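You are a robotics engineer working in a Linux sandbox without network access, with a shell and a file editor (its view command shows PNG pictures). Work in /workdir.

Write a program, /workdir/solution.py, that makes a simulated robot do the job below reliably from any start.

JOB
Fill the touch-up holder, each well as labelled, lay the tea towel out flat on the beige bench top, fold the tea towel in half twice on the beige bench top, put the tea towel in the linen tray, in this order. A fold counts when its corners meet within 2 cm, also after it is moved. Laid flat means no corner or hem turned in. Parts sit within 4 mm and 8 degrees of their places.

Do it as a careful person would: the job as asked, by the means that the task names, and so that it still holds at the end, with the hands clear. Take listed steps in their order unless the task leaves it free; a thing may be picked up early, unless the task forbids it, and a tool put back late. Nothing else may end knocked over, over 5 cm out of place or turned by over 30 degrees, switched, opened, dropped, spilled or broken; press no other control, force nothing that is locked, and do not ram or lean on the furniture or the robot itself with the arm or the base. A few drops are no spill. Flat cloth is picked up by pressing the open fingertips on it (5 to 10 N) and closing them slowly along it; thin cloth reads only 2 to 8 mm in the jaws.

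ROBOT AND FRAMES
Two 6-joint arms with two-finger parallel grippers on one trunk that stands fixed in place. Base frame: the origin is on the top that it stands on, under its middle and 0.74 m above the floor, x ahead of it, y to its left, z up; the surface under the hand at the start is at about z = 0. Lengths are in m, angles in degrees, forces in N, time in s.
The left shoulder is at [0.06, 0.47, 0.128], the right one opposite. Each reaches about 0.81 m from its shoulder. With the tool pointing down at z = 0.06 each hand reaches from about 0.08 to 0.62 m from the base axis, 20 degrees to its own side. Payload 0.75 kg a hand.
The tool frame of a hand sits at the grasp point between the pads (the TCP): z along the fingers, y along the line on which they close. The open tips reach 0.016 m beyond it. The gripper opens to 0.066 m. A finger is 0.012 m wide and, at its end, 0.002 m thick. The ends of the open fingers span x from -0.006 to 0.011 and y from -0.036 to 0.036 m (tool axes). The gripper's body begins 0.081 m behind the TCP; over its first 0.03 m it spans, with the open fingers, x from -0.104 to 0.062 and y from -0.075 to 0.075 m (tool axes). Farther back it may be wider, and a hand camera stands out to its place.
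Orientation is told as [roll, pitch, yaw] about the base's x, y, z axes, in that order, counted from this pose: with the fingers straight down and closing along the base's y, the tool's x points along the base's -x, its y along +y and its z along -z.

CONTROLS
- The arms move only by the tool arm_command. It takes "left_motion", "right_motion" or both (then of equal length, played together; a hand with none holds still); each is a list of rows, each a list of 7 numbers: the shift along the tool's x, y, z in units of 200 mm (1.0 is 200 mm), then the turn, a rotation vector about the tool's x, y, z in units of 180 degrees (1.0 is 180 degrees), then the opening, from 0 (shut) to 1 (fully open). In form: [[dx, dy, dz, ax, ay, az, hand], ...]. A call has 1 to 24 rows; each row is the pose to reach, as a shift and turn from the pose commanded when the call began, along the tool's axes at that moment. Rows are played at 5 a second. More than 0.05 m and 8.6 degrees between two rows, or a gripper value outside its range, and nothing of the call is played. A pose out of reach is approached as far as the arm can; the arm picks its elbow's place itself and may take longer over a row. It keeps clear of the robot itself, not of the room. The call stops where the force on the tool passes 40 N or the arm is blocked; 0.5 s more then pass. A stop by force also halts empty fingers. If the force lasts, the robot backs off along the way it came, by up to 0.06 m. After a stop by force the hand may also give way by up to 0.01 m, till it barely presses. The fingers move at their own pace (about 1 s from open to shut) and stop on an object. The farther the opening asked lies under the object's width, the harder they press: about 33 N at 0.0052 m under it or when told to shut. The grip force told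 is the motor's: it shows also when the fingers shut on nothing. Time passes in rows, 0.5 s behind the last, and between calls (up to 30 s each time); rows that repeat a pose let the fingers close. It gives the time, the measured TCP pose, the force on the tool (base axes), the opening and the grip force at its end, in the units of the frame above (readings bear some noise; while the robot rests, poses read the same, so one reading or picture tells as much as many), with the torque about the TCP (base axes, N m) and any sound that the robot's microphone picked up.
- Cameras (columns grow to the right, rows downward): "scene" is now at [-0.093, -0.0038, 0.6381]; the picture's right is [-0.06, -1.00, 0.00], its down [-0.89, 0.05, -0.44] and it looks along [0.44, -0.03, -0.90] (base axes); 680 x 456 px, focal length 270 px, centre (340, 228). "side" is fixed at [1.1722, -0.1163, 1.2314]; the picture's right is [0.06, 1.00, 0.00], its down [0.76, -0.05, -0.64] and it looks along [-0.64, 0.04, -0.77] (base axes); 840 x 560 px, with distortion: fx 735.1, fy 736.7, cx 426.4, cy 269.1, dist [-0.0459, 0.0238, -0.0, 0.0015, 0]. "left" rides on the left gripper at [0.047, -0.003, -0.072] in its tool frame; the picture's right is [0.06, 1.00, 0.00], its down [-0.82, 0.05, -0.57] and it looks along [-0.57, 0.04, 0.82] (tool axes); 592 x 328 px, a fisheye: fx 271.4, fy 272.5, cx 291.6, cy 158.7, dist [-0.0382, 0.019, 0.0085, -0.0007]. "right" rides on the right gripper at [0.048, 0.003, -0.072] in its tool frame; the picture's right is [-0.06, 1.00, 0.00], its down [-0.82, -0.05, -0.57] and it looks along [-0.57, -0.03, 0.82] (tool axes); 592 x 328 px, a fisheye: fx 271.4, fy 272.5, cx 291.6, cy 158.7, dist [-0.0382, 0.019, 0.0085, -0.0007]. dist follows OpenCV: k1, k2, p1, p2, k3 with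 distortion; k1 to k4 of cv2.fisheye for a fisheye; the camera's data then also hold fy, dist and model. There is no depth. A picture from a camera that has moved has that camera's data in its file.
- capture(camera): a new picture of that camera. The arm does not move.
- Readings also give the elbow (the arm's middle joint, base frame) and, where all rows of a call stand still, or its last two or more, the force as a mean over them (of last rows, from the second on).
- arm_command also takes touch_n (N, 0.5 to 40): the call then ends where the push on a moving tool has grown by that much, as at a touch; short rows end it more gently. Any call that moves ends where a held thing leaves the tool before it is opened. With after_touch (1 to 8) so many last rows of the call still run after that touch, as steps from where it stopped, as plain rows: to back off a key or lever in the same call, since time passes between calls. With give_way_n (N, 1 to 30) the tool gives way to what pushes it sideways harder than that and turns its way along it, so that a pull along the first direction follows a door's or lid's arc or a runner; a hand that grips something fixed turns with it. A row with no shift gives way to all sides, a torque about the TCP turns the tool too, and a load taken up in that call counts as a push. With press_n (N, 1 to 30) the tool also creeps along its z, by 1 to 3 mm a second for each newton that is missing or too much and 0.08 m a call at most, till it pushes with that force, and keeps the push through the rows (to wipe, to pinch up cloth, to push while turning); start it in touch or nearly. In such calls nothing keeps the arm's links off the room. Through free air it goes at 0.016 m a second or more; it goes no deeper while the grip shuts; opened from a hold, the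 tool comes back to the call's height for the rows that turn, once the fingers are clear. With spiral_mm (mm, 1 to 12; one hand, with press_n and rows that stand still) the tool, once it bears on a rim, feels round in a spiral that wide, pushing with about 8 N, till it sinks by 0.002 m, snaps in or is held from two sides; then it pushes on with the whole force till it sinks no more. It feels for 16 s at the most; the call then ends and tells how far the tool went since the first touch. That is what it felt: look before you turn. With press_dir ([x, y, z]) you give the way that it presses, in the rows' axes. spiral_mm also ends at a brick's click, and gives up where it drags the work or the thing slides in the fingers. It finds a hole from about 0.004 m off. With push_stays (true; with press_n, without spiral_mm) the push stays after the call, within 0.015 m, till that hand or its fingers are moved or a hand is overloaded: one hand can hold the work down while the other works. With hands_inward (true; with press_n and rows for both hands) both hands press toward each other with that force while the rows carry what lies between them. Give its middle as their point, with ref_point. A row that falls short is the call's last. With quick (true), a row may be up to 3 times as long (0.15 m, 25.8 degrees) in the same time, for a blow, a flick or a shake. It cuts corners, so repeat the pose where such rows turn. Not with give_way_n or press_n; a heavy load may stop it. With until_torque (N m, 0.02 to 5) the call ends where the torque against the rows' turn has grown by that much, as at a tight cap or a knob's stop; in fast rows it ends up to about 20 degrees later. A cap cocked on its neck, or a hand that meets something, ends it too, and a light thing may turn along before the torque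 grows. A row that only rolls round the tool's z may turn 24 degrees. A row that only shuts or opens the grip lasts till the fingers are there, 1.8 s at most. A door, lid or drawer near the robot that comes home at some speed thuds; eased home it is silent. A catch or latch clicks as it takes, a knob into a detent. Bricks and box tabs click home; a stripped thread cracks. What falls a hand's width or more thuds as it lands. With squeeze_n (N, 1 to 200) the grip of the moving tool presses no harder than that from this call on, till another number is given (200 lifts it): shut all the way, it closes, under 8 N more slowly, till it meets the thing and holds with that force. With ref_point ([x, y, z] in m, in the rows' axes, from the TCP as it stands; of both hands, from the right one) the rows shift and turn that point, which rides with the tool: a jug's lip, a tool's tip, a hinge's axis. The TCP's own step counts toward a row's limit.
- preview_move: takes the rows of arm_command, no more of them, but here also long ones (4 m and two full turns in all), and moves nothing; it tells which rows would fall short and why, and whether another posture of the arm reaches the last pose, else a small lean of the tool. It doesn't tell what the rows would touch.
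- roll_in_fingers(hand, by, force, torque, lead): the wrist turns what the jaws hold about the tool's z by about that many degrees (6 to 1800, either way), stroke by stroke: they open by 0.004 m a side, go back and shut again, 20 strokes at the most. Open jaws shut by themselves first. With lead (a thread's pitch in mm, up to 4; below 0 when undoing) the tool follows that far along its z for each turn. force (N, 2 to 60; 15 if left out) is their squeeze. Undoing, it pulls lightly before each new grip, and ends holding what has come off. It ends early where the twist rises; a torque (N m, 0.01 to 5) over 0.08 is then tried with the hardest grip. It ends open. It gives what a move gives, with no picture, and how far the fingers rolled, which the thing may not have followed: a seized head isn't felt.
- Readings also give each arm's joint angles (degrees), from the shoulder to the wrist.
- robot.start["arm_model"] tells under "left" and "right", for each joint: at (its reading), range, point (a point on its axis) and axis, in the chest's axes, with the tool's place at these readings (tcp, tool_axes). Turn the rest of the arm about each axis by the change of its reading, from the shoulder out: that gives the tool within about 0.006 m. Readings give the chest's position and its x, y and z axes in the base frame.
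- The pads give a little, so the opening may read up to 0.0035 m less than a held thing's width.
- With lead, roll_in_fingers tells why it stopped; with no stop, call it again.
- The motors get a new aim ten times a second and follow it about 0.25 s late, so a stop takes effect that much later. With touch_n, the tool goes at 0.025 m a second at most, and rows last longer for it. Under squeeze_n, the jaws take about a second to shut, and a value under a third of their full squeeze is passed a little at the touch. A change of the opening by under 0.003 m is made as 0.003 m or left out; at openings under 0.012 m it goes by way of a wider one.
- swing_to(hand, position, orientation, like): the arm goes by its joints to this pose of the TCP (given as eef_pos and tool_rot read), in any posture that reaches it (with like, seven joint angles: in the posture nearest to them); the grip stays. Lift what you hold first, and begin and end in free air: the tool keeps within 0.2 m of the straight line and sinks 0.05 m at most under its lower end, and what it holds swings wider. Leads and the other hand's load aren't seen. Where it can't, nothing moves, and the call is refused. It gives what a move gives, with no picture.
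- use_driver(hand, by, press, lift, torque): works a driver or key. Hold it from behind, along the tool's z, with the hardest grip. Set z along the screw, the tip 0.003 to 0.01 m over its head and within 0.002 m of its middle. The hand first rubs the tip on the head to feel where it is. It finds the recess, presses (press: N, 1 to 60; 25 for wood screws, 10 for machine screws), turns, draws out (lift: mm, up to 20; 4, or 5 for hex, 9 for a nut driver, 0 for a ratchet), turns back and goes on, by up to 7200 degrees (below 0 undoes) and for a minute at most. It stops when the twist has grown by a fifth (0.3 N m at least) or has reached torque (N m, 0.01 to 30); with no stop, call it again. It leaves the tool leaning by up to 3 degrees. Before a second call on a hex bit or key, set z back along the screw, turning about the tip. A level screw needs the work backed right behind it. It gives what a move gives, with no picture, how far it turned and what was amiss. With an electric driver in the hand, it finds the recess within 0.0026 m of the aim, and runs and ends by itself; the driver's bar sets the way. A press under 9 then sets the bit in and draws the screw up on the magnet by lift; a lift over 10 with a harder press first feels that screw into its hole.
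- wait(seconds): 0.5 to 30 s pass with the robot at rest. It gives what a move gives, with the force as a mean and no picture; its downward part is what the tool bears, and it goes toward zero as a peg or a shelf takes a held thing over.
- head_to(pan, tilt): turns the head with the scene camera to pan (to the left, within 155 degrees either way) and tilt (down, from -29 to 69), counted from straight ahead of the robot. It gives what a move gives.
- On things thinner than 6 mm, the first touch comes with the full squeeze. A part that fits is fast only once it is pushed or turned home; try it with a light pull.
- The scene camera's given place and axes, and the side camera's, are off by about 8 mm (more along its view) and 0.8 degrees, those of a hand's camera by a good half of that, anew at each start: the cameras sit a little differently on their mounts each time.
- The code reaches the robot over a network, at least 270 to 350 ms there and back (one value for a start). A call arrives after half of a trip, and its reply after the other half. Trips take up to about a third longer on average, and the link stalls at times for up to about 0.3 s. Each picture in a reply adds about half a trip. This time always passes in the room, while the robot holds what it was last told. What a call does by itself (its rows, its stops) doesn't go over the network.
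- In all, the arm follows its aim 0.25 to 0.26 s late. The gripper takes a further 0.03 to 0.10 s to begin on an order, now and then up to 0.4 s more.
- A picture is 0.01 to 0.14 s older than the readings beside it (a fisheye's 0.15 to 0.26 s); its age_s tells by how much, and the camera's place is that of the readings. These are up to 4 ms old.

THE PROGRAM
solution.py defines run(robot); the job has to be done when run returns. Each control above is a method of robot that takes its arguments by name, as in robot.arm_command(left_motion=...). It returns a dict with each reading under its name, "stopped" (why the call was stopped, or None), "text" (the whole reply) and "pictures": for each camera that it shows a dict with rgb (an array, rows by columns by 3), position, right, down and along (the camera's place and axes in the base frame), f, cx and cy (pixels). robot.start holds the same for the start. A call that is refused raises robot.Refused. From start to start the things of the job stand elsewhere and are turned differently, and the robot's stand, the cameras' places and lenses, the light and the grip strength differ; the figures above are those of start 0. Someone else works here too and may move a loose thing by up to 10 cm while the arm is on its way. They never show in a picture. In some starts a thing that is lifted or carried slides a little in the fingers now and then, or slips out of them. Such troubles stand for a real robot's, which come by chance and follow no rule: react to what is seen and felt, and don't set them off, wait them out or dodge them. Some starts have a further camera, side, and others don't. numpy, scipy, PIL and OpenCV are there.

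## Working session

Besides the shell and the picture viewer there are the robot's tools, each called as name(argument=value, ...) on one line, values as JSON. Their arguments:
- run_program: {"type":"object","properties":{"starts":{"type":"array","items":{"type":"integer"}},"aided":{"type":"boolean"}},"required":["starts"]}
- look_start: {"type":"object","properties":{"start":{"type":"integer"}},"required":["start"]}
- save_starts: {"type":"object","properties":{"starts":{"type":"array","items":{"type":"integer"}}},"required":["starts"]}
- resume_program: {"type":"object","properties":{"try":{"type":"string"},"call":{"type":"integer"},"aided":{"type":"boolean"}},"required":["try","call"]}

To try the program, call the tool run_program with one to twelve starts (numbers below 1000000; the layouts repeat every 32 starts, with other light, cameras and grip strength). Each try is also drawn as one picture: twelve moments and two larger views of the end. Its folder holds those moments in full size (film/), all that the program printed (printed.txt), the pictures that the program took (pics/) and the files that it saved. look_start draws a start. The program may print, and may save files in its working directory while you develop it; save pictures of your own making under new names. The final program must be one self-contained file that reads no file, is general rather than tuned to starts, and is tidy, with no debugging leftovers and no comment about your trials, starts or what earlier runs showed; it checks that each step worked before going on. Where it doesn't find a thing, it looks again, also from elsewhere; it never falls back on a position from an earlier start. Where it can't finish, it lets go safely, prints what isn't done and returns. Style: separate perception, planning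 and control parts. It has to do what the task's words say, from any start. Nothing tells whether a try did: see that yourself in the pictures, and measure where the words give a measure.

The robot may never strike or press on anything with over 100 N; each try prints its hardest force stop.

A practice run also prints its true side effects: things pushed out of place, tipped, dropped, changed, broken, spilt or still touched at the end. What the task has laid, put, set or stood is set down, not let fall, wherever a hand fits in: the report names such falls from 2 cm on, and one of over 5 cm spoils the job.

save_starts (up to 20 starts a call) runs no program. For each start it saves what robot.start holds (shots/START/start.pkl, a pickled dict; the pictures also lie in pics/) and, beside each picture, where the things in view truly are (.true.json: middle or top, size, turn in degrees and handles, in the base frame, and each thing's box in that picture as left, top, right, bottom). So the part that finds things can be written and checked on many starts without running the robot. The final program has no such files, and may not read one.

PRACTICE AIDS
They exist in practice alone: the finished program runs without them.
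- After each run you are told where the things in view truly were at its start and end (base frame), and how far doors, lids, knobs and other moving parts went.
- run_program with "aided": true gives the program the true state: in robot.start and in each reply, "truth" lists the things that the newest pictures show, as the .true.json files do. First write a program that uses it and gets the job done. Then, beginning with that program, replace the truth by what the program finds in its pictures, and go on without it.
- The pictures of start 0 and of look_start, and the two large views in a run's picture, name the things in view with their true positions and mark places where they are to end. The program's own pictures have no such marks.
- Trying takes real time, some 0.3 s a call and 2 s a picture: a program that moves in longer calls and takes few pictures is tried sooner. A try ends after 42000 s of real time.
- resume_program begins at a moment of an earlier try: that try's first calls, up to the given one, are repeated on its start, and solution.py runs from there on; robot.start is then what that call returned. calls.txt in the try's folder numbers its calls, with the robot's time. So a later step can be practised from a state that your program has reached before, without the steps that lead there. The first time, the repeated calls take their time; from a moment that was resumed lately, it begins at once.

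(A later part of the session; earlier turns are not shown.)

```bash
cd /workdir; cat exp/tw4.py exp/tw5.py exp/tw6.py exp/e27.py
```

```text
exec(open('/workdir/exp/tw3.py').read())
from scipy.spatial import cKDTree
class Room(Obstacles):
    def __init__(self,arms,holder,tray):
        super().__init__(arms,holder,{k:seat_in(holder,k) for k in KINDS}); self.tray=tray
    def clearance(self,points):
        local=(points-self.tray.p)@self.tray.R; out=(np.abs(local[:,:2])-[0.1485,0.1185]).max(axis=1)
        return min(super().clearance(points),np.hypot(np.maximum(abs(out)-0.002,0),np.maximum(local[:,2]-0.03,0)).min())
HAND_TREE=cKDTree(hand_skin(0.04)); HAND_FEW=hand_skin(0.04)[::3]
def link_pts(K,pose):
    e,w,_=K.links(K.inverse(pose)); return np.vstack([np.linspace(K.shoulder,e,6),np.linspace(e,w,7)])
def apart(Ka,a,Kb,b):
    la,lb=link_pts(Ka,a),link_pts(Kb,b)
    return min(HAND_TREE.query((placed(a,HAND_FEW)-b.p)@b.R,distance_upper_bound=0.06)[0].min(),HAND_TREE.query((la-b.p)@b.R)[0].min()-0.05,
               HAND_TREE.query((lb-a.p)@a.R)[0].min()-0.05,length(la[:,None]-lb).min()-0.10)
def room_for(K,pose,gap):
    return min(ROOM.clearance(placed(pose,hand_skin(round(gap,3)))),length(link_pts(K,pose)[:,:2]).min()-0.085)
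def setup(robot,cal='/workdir/runs/016_start0/cal.pkl'):
    global ROOM
    rig,holder,bench=begin(robot,cal); rig.capture('side'); T=DEV['truth']; t=T['linen tray']; h=T['touch-up holder']
    ROOM=Room([a.kinematics for a in rig.arms],flat_pose(h['centre'][:2],np.radians(h['yaw']-90)),flat_pose(t['centre'][:2],np.radians(t['yaw']-90)))
    return rig
def plan_pinch(rig,a,centre,u,gap,slack=0,then=None,z=0.0,avoid=True):
    """then: (yaw change, place) that the hand has to get to afterwards"""
    K=a.kinematics; b=rig.other(a); opts=[]
    for dev in np.radians(np.arange(-slack,slack+1,15)):
        for flip in (0,np.pi):
            yaw=heading(u)+np.pi/2+dev+flip; r=wrap(yaw-K.azimuth(centre))
            r2=r if then is None else r+then[0]-wrap(K.azimuth(then[1])-K.azimuth(centre))
            if max(abs(r),abs(r2))>2.75: continue
            for lean in np.radians(np.arange(-40,41,5)):
                opts.append((2*abs(dev)+abs(lean)+0.1*max(abs(r),abs(r2)),tool_at(at(centre,z),pointing_down(yaw,lean)),dev,lean,r))
    for cost,g,dev,lean,r in sorted(opts,key=lambda o:o[0]):
        if min(K.margin(g),K.margin(raised(g,g.p[2]+0.05)))>0.10 and room_for(K,g,gap)>0.008 and (not avoid or apart(K,g,b.kinematics,b.aim)>0.015):
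            log('   plan',a.side,centre,'dev/lean/roll',np.degrees([dev,lean,r]).round(),'room %.3f apart %.3f'%(room_for(K,g,gap),apart(K,g,b.kinematics,b.aim))); return g
    raise Trouble('no pinch for %s at %s'%(a.side,centre))
def hold_pose(K,p,yaw,least=0.0):
    for lean in np.arange(least,2.0,0.03):
        g=tool_at(p,pointing_down(yaw,lean,K.azimuth(p)))
        if K.margin(g)>0.15: return g
    raise Trouble('out of reach %s'%p)
def approach(rig,a,g,gap,high):
    K=a.kinematics; over=raised(g,g.p[2]+0.035)
    if length(a.aim.p[:2]-g.p[:2])>0.06 or length(turn_between(a.aim.R,g.R))>0.5:
        s=raised(a.aim,max(a.aim.p[2],high)); route=[s]+arc(K,s,hold_pose(K,at(placed(g,FINGERTIP),high-0.016),yaw_of(g.R)))+[over]
    else: route=[raised(a.aim,max(a.aim.p[2],over.p[2])),over]
    b=rig.other(a); log('   route room %.3f apart %.3f'%(min(room_for(K,p,gap) for p in route),min(apart(K,p,b.kinematics,b.aim) for p in route)))
    rig.move(a,*route,gap=gap,rest=2); rig.regain_command(a)
def take(rig,a,centre,u,gap,press=6,high=0.15,squeeze=12,lift=0.03,deeper=0.0,step=0.005,**kw):
    for k in range(3):
        g=plan_pinch(rig,a,centre,u,gap,**kw); approach(rig,a,g,gap,high); touch(rig,a,g); z0=tip(a)[2]
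        for _ in range(5):
            if not rig.grip([a],0.0,rows=max(1,int(a.gap/step)),press_n=press,press_dir=down(a),squeeze_n=squeeze): break
        p=tip(a); g1=a.gap; rise(rig,a,lift,rest=2)
        log('   take',a.side,'try',k,'gap',gap,'->',g1,a.gap,'z0 %.1f'%(z0*1000),'at',((p-at(centre,0))*1000).round())
        if a.gap>0.001: return p
        gap=min(FULL_GAP,gap+0.008); press+=1.5; centre=centre+deeper
    snap(rig,'missed'); raise Trouble('missed')
def pair_route(rig,ways,fine=0.04):
    """ways: (left tip, right tip, yaw change from now)"""
    L,R=rig.arms; y0=[yaw_of(a.aim.R) for a in rig.arms]; last=[placed(a.aim,FINGERTIP) for a in rig.arms]+[0.0]; out={L:[],R:[]}; worst=[1,1]
    for w in ways:
        w=[np.array(w[0],float),np.array(w[1],float),w[2] if len(w)>2 else last[2]]; n=int(max(length(w[0]-last[0]),length(w[1]-last[1]))/fine)+1
        for t in np.arange(1,n+1)/n:
            pl,pr,dy=(p+t*(q-p) for p,q in zip(last,w))
            for least in np.arange(0,0.8,0.05):
                gl,gr=hold_pose(L.kinematics,pl,y0[0]+dy,least),hold_pose(R.kinematics,pr,y0[1]+dy,least); d=apart(L.kinematics,gl,R.kinematics,gr)
                if d>0.02: break
            out[L].append(gl); out[R].append(gr); worst=np.minimum(worst,[d,min(room_for(L.kinematics,gl,0.0),room_for(R.kinematics,gr,0.0))])
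        last=w
    log('   pair route apart, room',worst); return out
def both(rig,ways,speed=0.12,**kw): return rig.travel(pair_route(rig,ways),speed=speed,**kw)
def cshow(rig,name):
    ims=[rig.look(a) for a in rig.arms]; show(name,np.hstack([v.rgb[0:280,100:490] for v in ims])); dump(name,[view_state(v) for v in ims])
def zfold(rig,held,free,L0,inset,half,x0,y,turned,name,low=0.03):
    """held/free: corner numbers or functions giving the points; inset: fingertips from the held hem; lays along +x and comes back"""
    L,R=rig.arms; Lh=L0-inset; H=L0/2
    W=lambda s,z,h=None,dy=None: ([x0+s,y+(h or half),z],[x0+s,y-(h or half),z])+(() if dy is None else (dy,))
    mid=(tip(L)+tip(R))/2; e=(tip(L)-tip(R))*[1,1,0]/2; ways=[]
    for t in (0.25,0.5,0.75,1.0):
        m=at(mid[:2]+(np.array([x0,y])-mid[:2])*t,0.03+(Lh+0.03)*min(1,t*1.25)); q=about_z(turned*max(0,(t-0.4)/0.6))@e
        ways.append((m+q,m-q,turned*max(0,(t-0.4)/0.6)))
    both(rig,ways,speed=0.15,rest=3); snap(rig,name+'hang')
    both(rig,[W(0,Lh+0.02),W(0.06,Lh-0.04),W(H+0.04,Lh-H-0.005)],speed=0.1,rest=2); snap(rig,name+'half')
    c=corners(); tl,tr=free(c); u=unit(tl-tr); f=-left_of(u); m=(tl+tr)/2; log('   bottom hem',tl,tr,'heading %.1f'%np.degrees(heading(f)))
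    V=lambda s,z: (at(m+s*f+half*u,z),at(m+s*f-half*u,z))
    r=H-inset; ways=[V(H-r*np.cos(t)*0.97,0.01+r*np.sin(t)*0.93) for t in np.radians([80,65,50,35])]
    both(rig,ways,speed=0.08,rest=1); snap(rig,name+'over'); cshow(rig,name+'overh')
    c=corners(); tl,tr=free(c); u=unit(tl-tr); f=-left_of(u); m=(tl+tr)/2; log('   bottom hem',tl,tr)
    goal=V(inset,low); err=[tip(a)-placed(a.aim,FINGERTIP) for a in rig.arms]
    both(rig,[(goal[0]-err[0]*[1,1,0],goal[1]-err[1]*[1,1,0])],speed=0.06,rest=1); settle(rig,dict(zip(rig.arms,goal)))
    snap(rig,name+'down'); cshow(rig,name+'downh'); log('   tips off',[((tip(a)-g)*1000).round() for a,g in zip(rig.arms,goal)])
    let_go(rig,[L,R],0.04,0.10); cshow(rig,name+'freeh'); park(rig,L,R); snap(rig,name); pairs(name)
def arc_poses(a,p0,p1,R0,T,tilt,yaw=0.0,height=0.85,z1=0.015,least=0.0):
    """tip from p0 to p1 over an arc; the fingers end pointing back toward the fold by tilt"""
    f=unit((p1-p0)[:2]); span=length((p1-p0)[:2]); out=[]; y0=yaw_of(R0); K=a.kinematics
    for t in T:
        p=at(p0[:2]+f*span*(1-np.cos(np.pi*t))/2,z1+0.015*(1-t)+height*span/2*np.sin(np.pi*t))
        R=pointing_down(y0+yaw*t,tilt*max(0,2*t-0.8)/1.2,heading(-f)); az=K.azimuth(p); ax=np.array([np.sin(az),-np.cos(az),0])
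        for lean in np.arange(least,1.5,0.02):
            g=tool_at(p,turn(ax*lean)@R)
            if K.margin(g)>0.12: break
        else: raise Trouble('reach %s %s'%(a.side,p))
        out.append(g)
    log('   arc',a.side,'room %.3f'%min(room_for(K,g,0.0) for g in out)); return out
def sweep(rig,a,crease,outward,r=0.02,z=0.005,start=150):
    g=plan_pinch(rig,a,crease,outward,0.0,slack=0,z=z,avoid=False); o=at(outward,0)
    P=lambda ang,rr=r: Pose(g.p+rr*(np.cos(ang)*o+np.sin(ang)*UP),g.R)
    s=P(np.radians(start),r*1.5); rig.move(a,raised(a.aim,max(a.aim.p[2],0.075)),raised(s,0.075),gap=0.0,rest=3); rig.regain_command(a)
    rig.home_in(a,s,speed=0.06); e=a.aim.p-a.pose.p
    rig.move(a,*[Pose(P(t).p+e,g.R) for t in np.radians([start,120,90,60,30])],speed=0.04)
    rig.home_in(a,Pose(P(0).p-0.012*UP+0.004*o,g.R),touch_n=5); rig.grip([a],0.0,rows=3,press_n=5,press_dir=down(a)); rise(rig,a,0.07)
def press_drag(rig,moves,press=2,n=5,gap=None):
    """moves: arm -> shift; the arms are in touch"""
    tr={a:[Pose(a.command.p+at(v,0)*k/n,a.command.R) for k in range(1,n+1)] for a,v in moves.items()}
    a=next(iter(moves)); return rig.play(tr,{a:[a.told_gap if gap is None else gap]*n for a in moves},press_n=press,**({} if len(moves)>1 else dict(press_dir=down(a))))
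def land(rig,a,spot,u,gap=0.0,high=0.075,z=0.0,**kw):
    g=plan_pinch(rig,a,spot,u,gap,z=z,**kw); approach(rig,a,g,gap,high); touch(rig,a,g); return g
def pull(rig,step=0.003,extra=0.003,most=0.5):
    L,R=rig.arms; lags=[]; ds=[]
    while length(tip(L)-tip(R))<most:
        u=unit((tip(L)-tip(R))*[1,1,0])
        rig.travel({a:[Pose(a.aim.p+s*step*u,a.aim.R)] for a,s in ((L,1),(R,-1))},speed=0.03,rest=1)
        ds.append(length(tip(L)-tip(R))); lags.append((L.command.p-L.read.p)@u-(R.command.p-R.read.p)@u)
        if min(L.gap,R.gap)<0.0006: log(np.round(ds,3),np.round(lags,4)*1000); snap(rig,'lost'); raise Trouble('lost')
        if len(lags)>2 and lags[-1]-min(lags[1:])>extra: break
    log('   pull',np.round(ds,3),np.round(lags,4)*1000); return ds[-1]
def middle_lift(rig,spots,u,half,shift,name,gap=0.053,squeeze=12,press=6,tilt=0.0,order=None,taut=0.002):
    """spots: arm -> pinch place on the fold line; u: the way the fold edge is led in the end; shift: where the fold edge ends, along u"""
    L,R=rig.arms; P={}; rig.capture('side'); c0=corners()
    for a in order or rig.arms:
        P[a]=take(rig,a,spots[a](),u,gap,lift=0.02,squeeze=squeeze,press=press); tell(rig,'  after pinch',c0)
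    cshow(rig,name+'pinched'); U=at(u,0); m=(P[L]+P[R])/2; e=unit(P[L]-P[R])*(length(P[L]-P[R])+taut)/2
    W=lambda s,z:(at(m+e+s*U,z),at(m-e+s*U,z))
    both(rig,[W(0,0.06),W(0,half*0.6),W(shift-half*0.8,half+0.025)],speed=0.1,rest=3); tell(rig,'  lifted'); d=pull(rig); snap(rig,name+'hang'); pairs(name+'hang')
    e=unit(e)*(d+taut)/2; s0=shift-half-0.005
    both(rig,[W(s0,half+0.005),W(s0+0.05,half-0.035),W(shift-0.035,0.035),W(shift,0.016)],speed=0.08,rest=1); snap(rig,name+'down'); cshow(rig,name+'down')
    rig.grip([L,R],0.03,rows=4); rig.travel({a:[raised(a.aim,0.10)] for a in rig.arms},speed=0.08); cshow(rig,name+'free'); park(rig,L,R); snap(rig,name); pairs(name)
exec(open('/workdir/exp/tw4.py').read())
def take2(rig,goals,gap,press=7,squeeze=200,step=0.005,lift=0.02,high=0.15):
    """goals: arm -> pose with tips on the bench; both close together"""
    for a,g in goals.items(): approach(rig,a,g,gap,high)
    for a,g in goals.items(): touch(rig,a,g)
    z0=[tip(a)[2] for a in goals]
    for a,g in goals.items():
        for _ in range(5):
            if not rig.grip([a],0.0,rows=max(1,int(a.gap/step)),press_n=press,press_dir=down(a),squeeze_n=squeeze): break
    log('   take2',[(a.side,a.gap,((tip(a)-placed(g,FINGERTIP))*1000).round()) for a,g in goals.items()],np.round(z0,4))
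def in_hand(a,i):
    return ((corners()[i]-tip(a))*1000).round()
def take1(rig,a,g,gap,press=7,squeeze=200,step=0.005,lift=0.015,high=0.15,deeper=0.0):
    for k in range(3):
        approach(rig,a,g,gap,high); touch(rig,a,g); z0=tip(a)[2]
        for _ in range(5):
            if not rig.grip([a],0.0,rows=max(1,int(a.gap/step)),press_n=press,press_dir=down(a),squeeze_n=squeeze): break
        p=tip(a); g1=a.gap; rise(rig,a,lift,rest=2)
        log('   take',a.side,'try',k,'gap',gap,'->',g1,a.gap,'z0 %.1f'%(z0*1000),'at',((p-placed(g,FINGERTIP))*1000).round(),'margin %.2f'%a.kinematics.margin(g))
        if a.gap>0.001: return p
        press+=1.5; g=Pose(g.p+deeper,g.R)
    snap(rig,'missed'); raise Trouble('missed')
def flip_route(a,p0,p1,yaw,l0,l1,T,height=0.85):
    out=[]; span=length((p1-p0)[:2])
    for t in T:
        s=(1-np.cos(np.pi*t))/2; p=p0+(p1-p0)*s+UP*height*span/2*np.sin(np.pi*t)
        out.append(tool_at(p,pointing_down(yaw,l0+(l1-l0)*min(1,t*1.1))))
    log('   flip',a.side,'margins',np.round([a.kinematics.margin(g) for g in out],2),'room %.3f'%min(room_for(a.kinematics,g,0.0) for g in out),'low %.3f'%placed(out[-1],np.vstack(hand_parts()))[:,2].min()); return out
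def close_together(rig,arms,press=7,squeeze=200,step=0.004):
    for _ in range(5):
        n=max(1,int(max(a.gap for a in arms)/step))
        if not rig.grip(arms,0.0,rows=n,press_n=press,squeeze_n=squeeze): break
def mlift(rig,spots,u,half,shift,name,gap=0.042,press=7,squeeze=200,drag=0.03,lean=None):
    L,R=rig.arms; rig.capture('side'); c0=corners(); G={}
    for a in rig.arms:
        G[a]=plan_pinch(rig,a,spots[a],u,gap); approach(rig,a,G[a],gap,0.15)
    for a in rig.arms: touch(rig,a,G[a]); level(rig,[a],press)
    log('   touched',[((tip(a)-at(spots[a],0))*1000).round(1) for a in rig.arms]); cshow(rig,name+'touch')
    close_together(rig,rig.arms,press,squeeze); log('   closed',[(a.gap,((tip(a)-at(spots[a],0))*1000).round(1)) for a in rig.arms]); tell(rig,'  after pinch',c0)
    P={a:tip(a) for a in rig.arms}
    rig.travel({a:[Pose(a.aim.p+0.03*UP,a.aim.R)] for a in rig.arms},speed=0.1,rest=2)
    for a in rig.arms: rig.regain_command(a)
    log('   gaps',L.gap,R.gap); cshow(rig,name+'pinched'); tell(rig,'  raised',c0)
    if min(L.gap,R.gap)<0.001: snap(rig,'missed'); return
    U=at(u,0); m=(P[L]+P[R])/2; e=unit(P[L]-P[R])*(length(P[L]-P[R])+0.002)/2
    W=lambda s,z:(at(m+e+s*U,z),at(m-e+s*U,z))
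    both(rig,[W(0,0.06),W(0,half*0.6),W(0,half+0.025)],speed=0.1,rest=3); tell(rig,'  lifted'); d=pull(rig); snap(rig,name+'hang'); pairs(name+'hang')
    e=unit(e)*(d-0.002)/2; s0=shift-half-drag
    both(rig,[W(s0,half+0.02),W(s0+0.05,half-0.03),W(shift-drag-0.02,0.04),W(shift,0.02)],speed=0.08,rest=1); snap(rig,name+'down'); pairs(name+'down'); cshow(rig,name+'down')
    rig.grip([L,R],0.05,rows=5); rig.travel({a:[raised(a.aim,0.10)] for a in rig.arms},speed=0.08); cshow(rig,name+'free'); park(rig,L,R); snap(rig,name); pairs(name)
def tilt_of(R): return np.arcsin(R[2,1])
def torque(a): return np.array(DEV['reply'][a.side+'_ft_torque'])
def level(rig,arms,press=6,most=6):
    """presses and turns each hand till both fingertips bear"""
    turns={a:0.0 for a in arms}; hist={a:[] for a in arms}
    for k in range(most):
        tr={}
        for a in arms:
            c=a.command; axis=unit(np.cross(c.R[:,1],UP)); goal=pivoted(c,placed(c,FINGERTIP),np.r_[0,0,0,axis*turns[a]]); tr[a]=[goal]*3
        kw=dict(press_dir=down(arms[0])) if len(arms)==1 else {}
        rig.play(tr,{a:[a.told_gap]*3 for a in arms},press_n=press,**kw,**(dict(push_stays=True) if len(arms)==1 else {}))
        done=True
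        for a in arms:
            axis=unit(np.cross(a.pose.R[:,1],UP)); tilt=tilt_of(a.pose.R); cop=-(torque(a)@axis)/max(a.force[2],3)/(a.gap/2)
            hist[a].append('%.2f/%.2f/%.0f'%(np.degrees(tilt),cop,a.force[2]))
            turns[a]=0.0 if abs(cop)<0.45 and abs(tilt)<0.012 else -tilt-np.radians(0.5)*np.clip(cop,-1,1) if tilt*cop>0 else -np.radians(0.5)*np.clip(cop,-1,1)
            done&=turns[a]==0.0
        if done: break
    for a in arms: log('   level',a.side,*hist[a],'at',tip(a))
exec(open('/workdir/exp/tw5.py').read())
def pinch_options(K,spot,u,gap,z=0.0):
    out=[]
    for flip in (0,np.pi):
        yaw=heading(u)+np.pi/2+flip
        for lean in np.radians(np.arange(-35,36,5)):
            g=tool_at(at(spot,z),pointing_down(yaw,lean))
            if min(K.margin(g),K.margin(raised(g,g.p[2]+0.06)))>0.12 and room_for(K,g,gap)>0.01: out.append((abs(lean)+0.05*abs(wrap(yaw-K.azimuth(spot))),g))
    return out
LAY=dict(shallow=0.10,dip=0.035,drag=0.03,trace=False,hang_tilt=0.0,speed=0.08)
def lay_frames(end,n,half,tilt,drag=None,low=0.008):
    """spine frames from hanging to laid; the hands move along n"""
    F=lambda s,z,t: Pose(at(end-s*n,z),about_z(heading(n))@about_y(t))
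    top=half-0.012; z1=top-LAY['dip']; s1=z1-0.01+LAY['drag']; k=LAY['hang_tilt']
    return [F(s1+LAY['shallow']+0.015,top+0.022,tilt*k),F(s1+LAY['shallow'],top+0.004,tilt*k),F(s1,z1,tilt*(0.2+0.8*k)),F(LAY['drag']+0.02,0.035,tilt),F(LAY['drag']*0.5,low+0.006,tilt),F(0,low,tilt)]
def dense(frames,step=0.04):
    out=[]
    for a,b in zip(frames,frames[1:]):
        n=int(max(length(b.p-a.p)/step,length(turn_between(a.R,b.R))/0.25))+1; out+=[blend(a,b,t) for t in np.arange(1,n+1)/n]
    return out
def plan_mlift(rig,spots,u,gap,half,end,n,tilt,z=0.0,drag=0.04):
    L,R=rig.arms; best=None; m=np.mean(spots,0)
    for sl,sr in (spots,spots[::-1]):
        nn=-left_of(unit(sl-sr)); n2=n
        if (-left_of(left_of(n))@n)<0: pass
        base=Pose(at(m,z),about_z(heading(nn if n[0]>0 else -nn)))
        fr=lay_frames(end,n,half,tilt,drag); up=[base,Pose(at(m,half*0.7),base.R),fr[0]]; frames=dense(up+fr[1:],0.08)
        opts={}
        for a,s in ((L,sl),(R,sr)):
            opts[a]=[]
            for c,g in pinch_options(a.kinematics,s,u,gap,z):
                route=[compose(f,relative(base,g)) for f in frames]; mg=min(a.kinematics.margin(p) for p in route)
                if mg>0.05:
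                    room=min(room_for(a.kinematics,p,0.0) for p in route); low=placed(route[-1],np.vstack(hand_parts()))[:,2].min()
                    if room>0.008 and low>0.008: opts[a].append((c,g,route,mg,room,low))
            log('   options',a.side,s,len(opts[a]))
        for ol,orr in sorted(itertools.product(opts[L],opts[R]),key=lambda o:o[0][0]+o[1][0]):
            c=ol[0]+orr[0]
            if best and c>=best[0]: break
            d=apart(L.kinematics,ol[1],R.kinematics,orr[1])
            if d>0.02: d=min(d,*(apart(L.kinematics,p,R.kinematics,q) for p,q in zip(ol[2],orr[2])))
            if d>0.02: best=(c,{L:ol[1],R:orr[1]},base,fr,d,ol[3:],orr[3:])
    if best is None: raise Trouble('no plan')
    log('   plan cost %.2f apart %.3f'%(best[0],best[4]),np.round(best[5],3),np.round(best[6],3),[np.degrees([np.arccos(-g.R[2,2]),yaw_of(g.R)]).round() for g in best[1].values()])
    return best[1:4]
def fold(rig,spots,u,half,end,n,name,gap=0.042,press=6,tilt=np.radians(45),z=0.0,drag=0.04,squeeze=200):
    L,R=rig.arms; rig.capture('side'); c0=corners()
    G,base,fr=plan_mlift(rig,spots,u,gap,half,end,n,tilt,z,drag)
    for a in rig.arms: approach(rig,a,G[a],gap,0.15)
    for a in rig.arms: touch(rig,a,G[a]); level(rig,[a],press)
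    cshow(rig,name+'touch'); close_together(rig,rig.arms,press,squeeze)
    log('   closed',[(a.gap,((tip(a)-placed(G[a],FINGERTIP))*1000).round(1)) for a in rig.arms]); tell(rig,'  after pinch',c0)
    P={a:a.pose for a in rig.arms}
    rig.travel({a:[Pose(a.aim.p+0.03*UP,a.aim.R)] for a in rig.arms},speed=0.1,rest=2)
    for a in rig.arms: rig.regain_command(a)
    log('   gaps',L.gap,R.gap); cshow(rig,name+'pinched'); tell(rig,'  raised',c0)
    if min(L.gap,R.gap)<0.001: snap(rig,'missed'); raise Trouble('missed')
    rel={a:relative(base,P[a]) for a in rig.arms}
    def follow(frames,**kw): return rig.travel({a:[compose(f,rel[a]) for f in frames] for a in rig.arms},**kw)
    follow(dense([raised(base,0.03),raised(base,half*0.7),fr[0]]),speed=0.1,rest=3); tell(rig,'  lifted'); pull(rig); snap(rig,name+'hang'); pairs(name+'hang')
    rel={a:relative(fr[0],a.aim) for a in rig.arms}
    for a in rig.arms: rel[a].p[1]-=0.002*np.sign(rel[a].p[1])
    if LAY['trace']:
        for f in dense(fr,0.022):
            follow([f],speed=LAY['speed']); rig.capture('side'); t=(tip(L)+tip(R))/2; c=corners()
            log('     tip s,z',((t[:2]-end)@n*1000).round(),(t[2]*1000).round(),'corners behind',((t-c)[:,:2]@n*1000).round(),'z',(c[:,2]*1000).round())
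            if LAY['trace']==2: show('tr',rig.capture('left').rgb[0:280,100:490])
    else: follow(dense(fr),speed=LAY['speed'],rest=1)
    log('   tips',tip(L),tip(R)); snap(rig,name+'down'); pairs(name+'down'); cshow(rig,name+'down')
    rig.travel({a:[Pose(a.aim.p+0.006*UP,a.aim.R)] for a in rig.arms},speed=0.01,gap=0.018)
    rig.travel({a:[Pose(a.aim.p+at(0.035*n,0.02),a.aim.R),Pose(a.aim.p+at(0.045*n,0.08),a.aim.R)] for a in rig.arms},speed=0.06); cshow(rig,name+'free'); snap(rig,name+'free'); pairs(name+'free')
    rig.travel({a:[Pose(a.aim.p+at(unit(a.aim.p-rig.other(a).aim.p)*0.05,0.05),a.aim.R)] for a in rig.arms}); park(rig,L,R); snap(rig,name); pairs(name)

def slide(rig,now,goal,local,press=2,step=0.05):
    """now, goal: flat poses of the piece; local: arm -> point in the piece's frame"""
    count=int(max(length(placed(now,at(p,0))-placed(goal,at(p,0))) for p in local.values())*1.12/step)+1; turned=turn_between(now.R,goal.R)[2]; Y={}
    for a,p in local.items():
        K=a.kinematics; p0,p1=placed(now,at(p,0)),placed(goal,at(p,0)); Y[a]=K.azimuth(p0)+wrap(K.azimuth(p1)-K.azimuth(p0)-turned)/2
        g=hold_pose(K,p0,Y[a]); approach(rig,a,g,0.0,0.15)
    for a,p in local.items(): touch(rig,a,hold_pose(a.kinematics,placed(now,at(p,0)),Y[a]))
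    own={a:(tip(a)-now.p)@now.R*[1,1,0] for a in local}
    for k in range(1,count+1):
        f=blend(now,goal,k/count); routes={}
        for a in local:
            g=hold_pose(a.kinematics,at(placed(f,own[a]*(1+0.02*k/count)),tip(a)[2]),Y[a]+turned*k/count); routes[a]=[g]
        log('   slide',k,[(tip(a)*1000).round() for a in local],'dist %.4f'%length(np.subtract(*[tip(a) for a in local])),'apart %.3f'%apart(rig.left.kinematics,routes[rig.left][0],rig.right.kinematics,routes[rig.right][0]),'room',[round(room_for(a.kinematics,routes[a][0],0.0),3) for a in local],[a.force[2] for a in local])
        rig.travel(routes,speed=0.06,press_n=press)
    rig.travel({a:[Pose(a.aim.p+0.04*UP,a.aim.R)] for a in local},speed=0.1)
    for a in local: rig.regain_command(a)
def joint_way(K,a,b,n=8):
    p,q=K.inverse(a),K.inverse(b); return [K.forward(p+t*(q-p)) for t in np.linspace(0,1,n+1)[1:]]
def lifted(K,g,z):
    p=at(placed(g,FINGERTIP),z); az=K.azimuth(p); ax=np.array([np.sin(az),-np.cos(az),0])
    for lean in np.arange(0,1.8,0.03):
        h=tool_at(p,turn(ax*lean)@g.R)
        if K.margin(h)>0.1: return h
    return g
def park(rig,*arms):
    for a in sorted(arms,key=lambda a:-abs(tip(a)[1])):
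        up=lifted(a.kinematics,a.aim,max(0.13,tip(a)[2])); rig.move(a,up,*joint_way(a.kinematics,up,parking_pose(a.kinematics))); rig.regain_command(a)
def approach(rig,a,g,gap,high):
    K=a.kinematics; over=raised(g,g.p[2]+0.035); b=rig.other(a)
    if length(a.aim.p[:2]-g.p[:2])>0.06 or length(turn_between(a.aim.R,g.R))>0.5:
        s=lifted(K,a.aim,max(tip(a)[2],high-0.016)); best=None
        for back in (0.0,0.04,0.08):
            e=lifted(K,Pose(g.p+at(unit(g.p-b.aim.p)*back,0),g.R),high-0.016); route=[s]+joint_way(K,s,e)+[blend(e,over,0.5),over]
            d=min(apart(K,p,b.kinematics,b.aim) for p in route)
            if best is None or d>best[0]+0.002: best=(d,route)
            if d>0.025: break
        route=best[1]
    else: route=[raised(a.aim,max(a.aim.p[2],over.p[2])),over]
    log('   route room %.3f apart %.3f'%(min(room_for(K,p,gap) for p in route),min(apart(K,p,b.kinematics,b.aim) for p in route)))
    rig.move(a,*route,gap=gap,rest=2); rig.regain_command(a)
exec(open('/workdir/exp/tw6.py').read())
def strip(n):
    c=corners()[:,:2]; v=unit(c[3]+c[2]-c[0]-c[1]); f=left_of(v); f=f*np.sign(f@n); return c.mean(0),v,f
def run(robot):
    rig=setup(robot); L,R=rig.arms; LAY.update(hang_tilt=0.3)
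    c=corners()[:,:2]; v=unit(c[3]-c[0]); f=-left_of(v); n=np.array([-1.0,0.0])
    fold(rig,[c[3]+0.1475*f-0.014*v,c[0]+0.1475*f+0.014*v],f,0.1475,np.array([0.21,-0.03]),n,'f1')
    m,v,f=strip(n); now=flat_pose(m+0.071*f,heading(v))
    slide(rig,now,flat_pose((0.31,-0.04),np.pi-0.001),{L:np.array([0.15,0.03]),R:np.array([-0.16,-0.03])}); park(rig,L,R); snap(rig,'turned'); pairs('turned')
    m,v,f=strip(np.array([0,-1.0])); c=corners()[:,:2]; hem=max((c[0]+c[3])/2,(c[1]+c[2])/2,key=lambda p:p@f); LAY.update(hang_tilt=0.0,shallow=0.08,drag=0.01,trace=1)
    fold(rig,[hem+0.014*f,m+(0.142-0.014)*f],v,0.2175,np.array([0.40,-0.04]),-n,'f2',z=0.002,tilt=np.radians(40))
```

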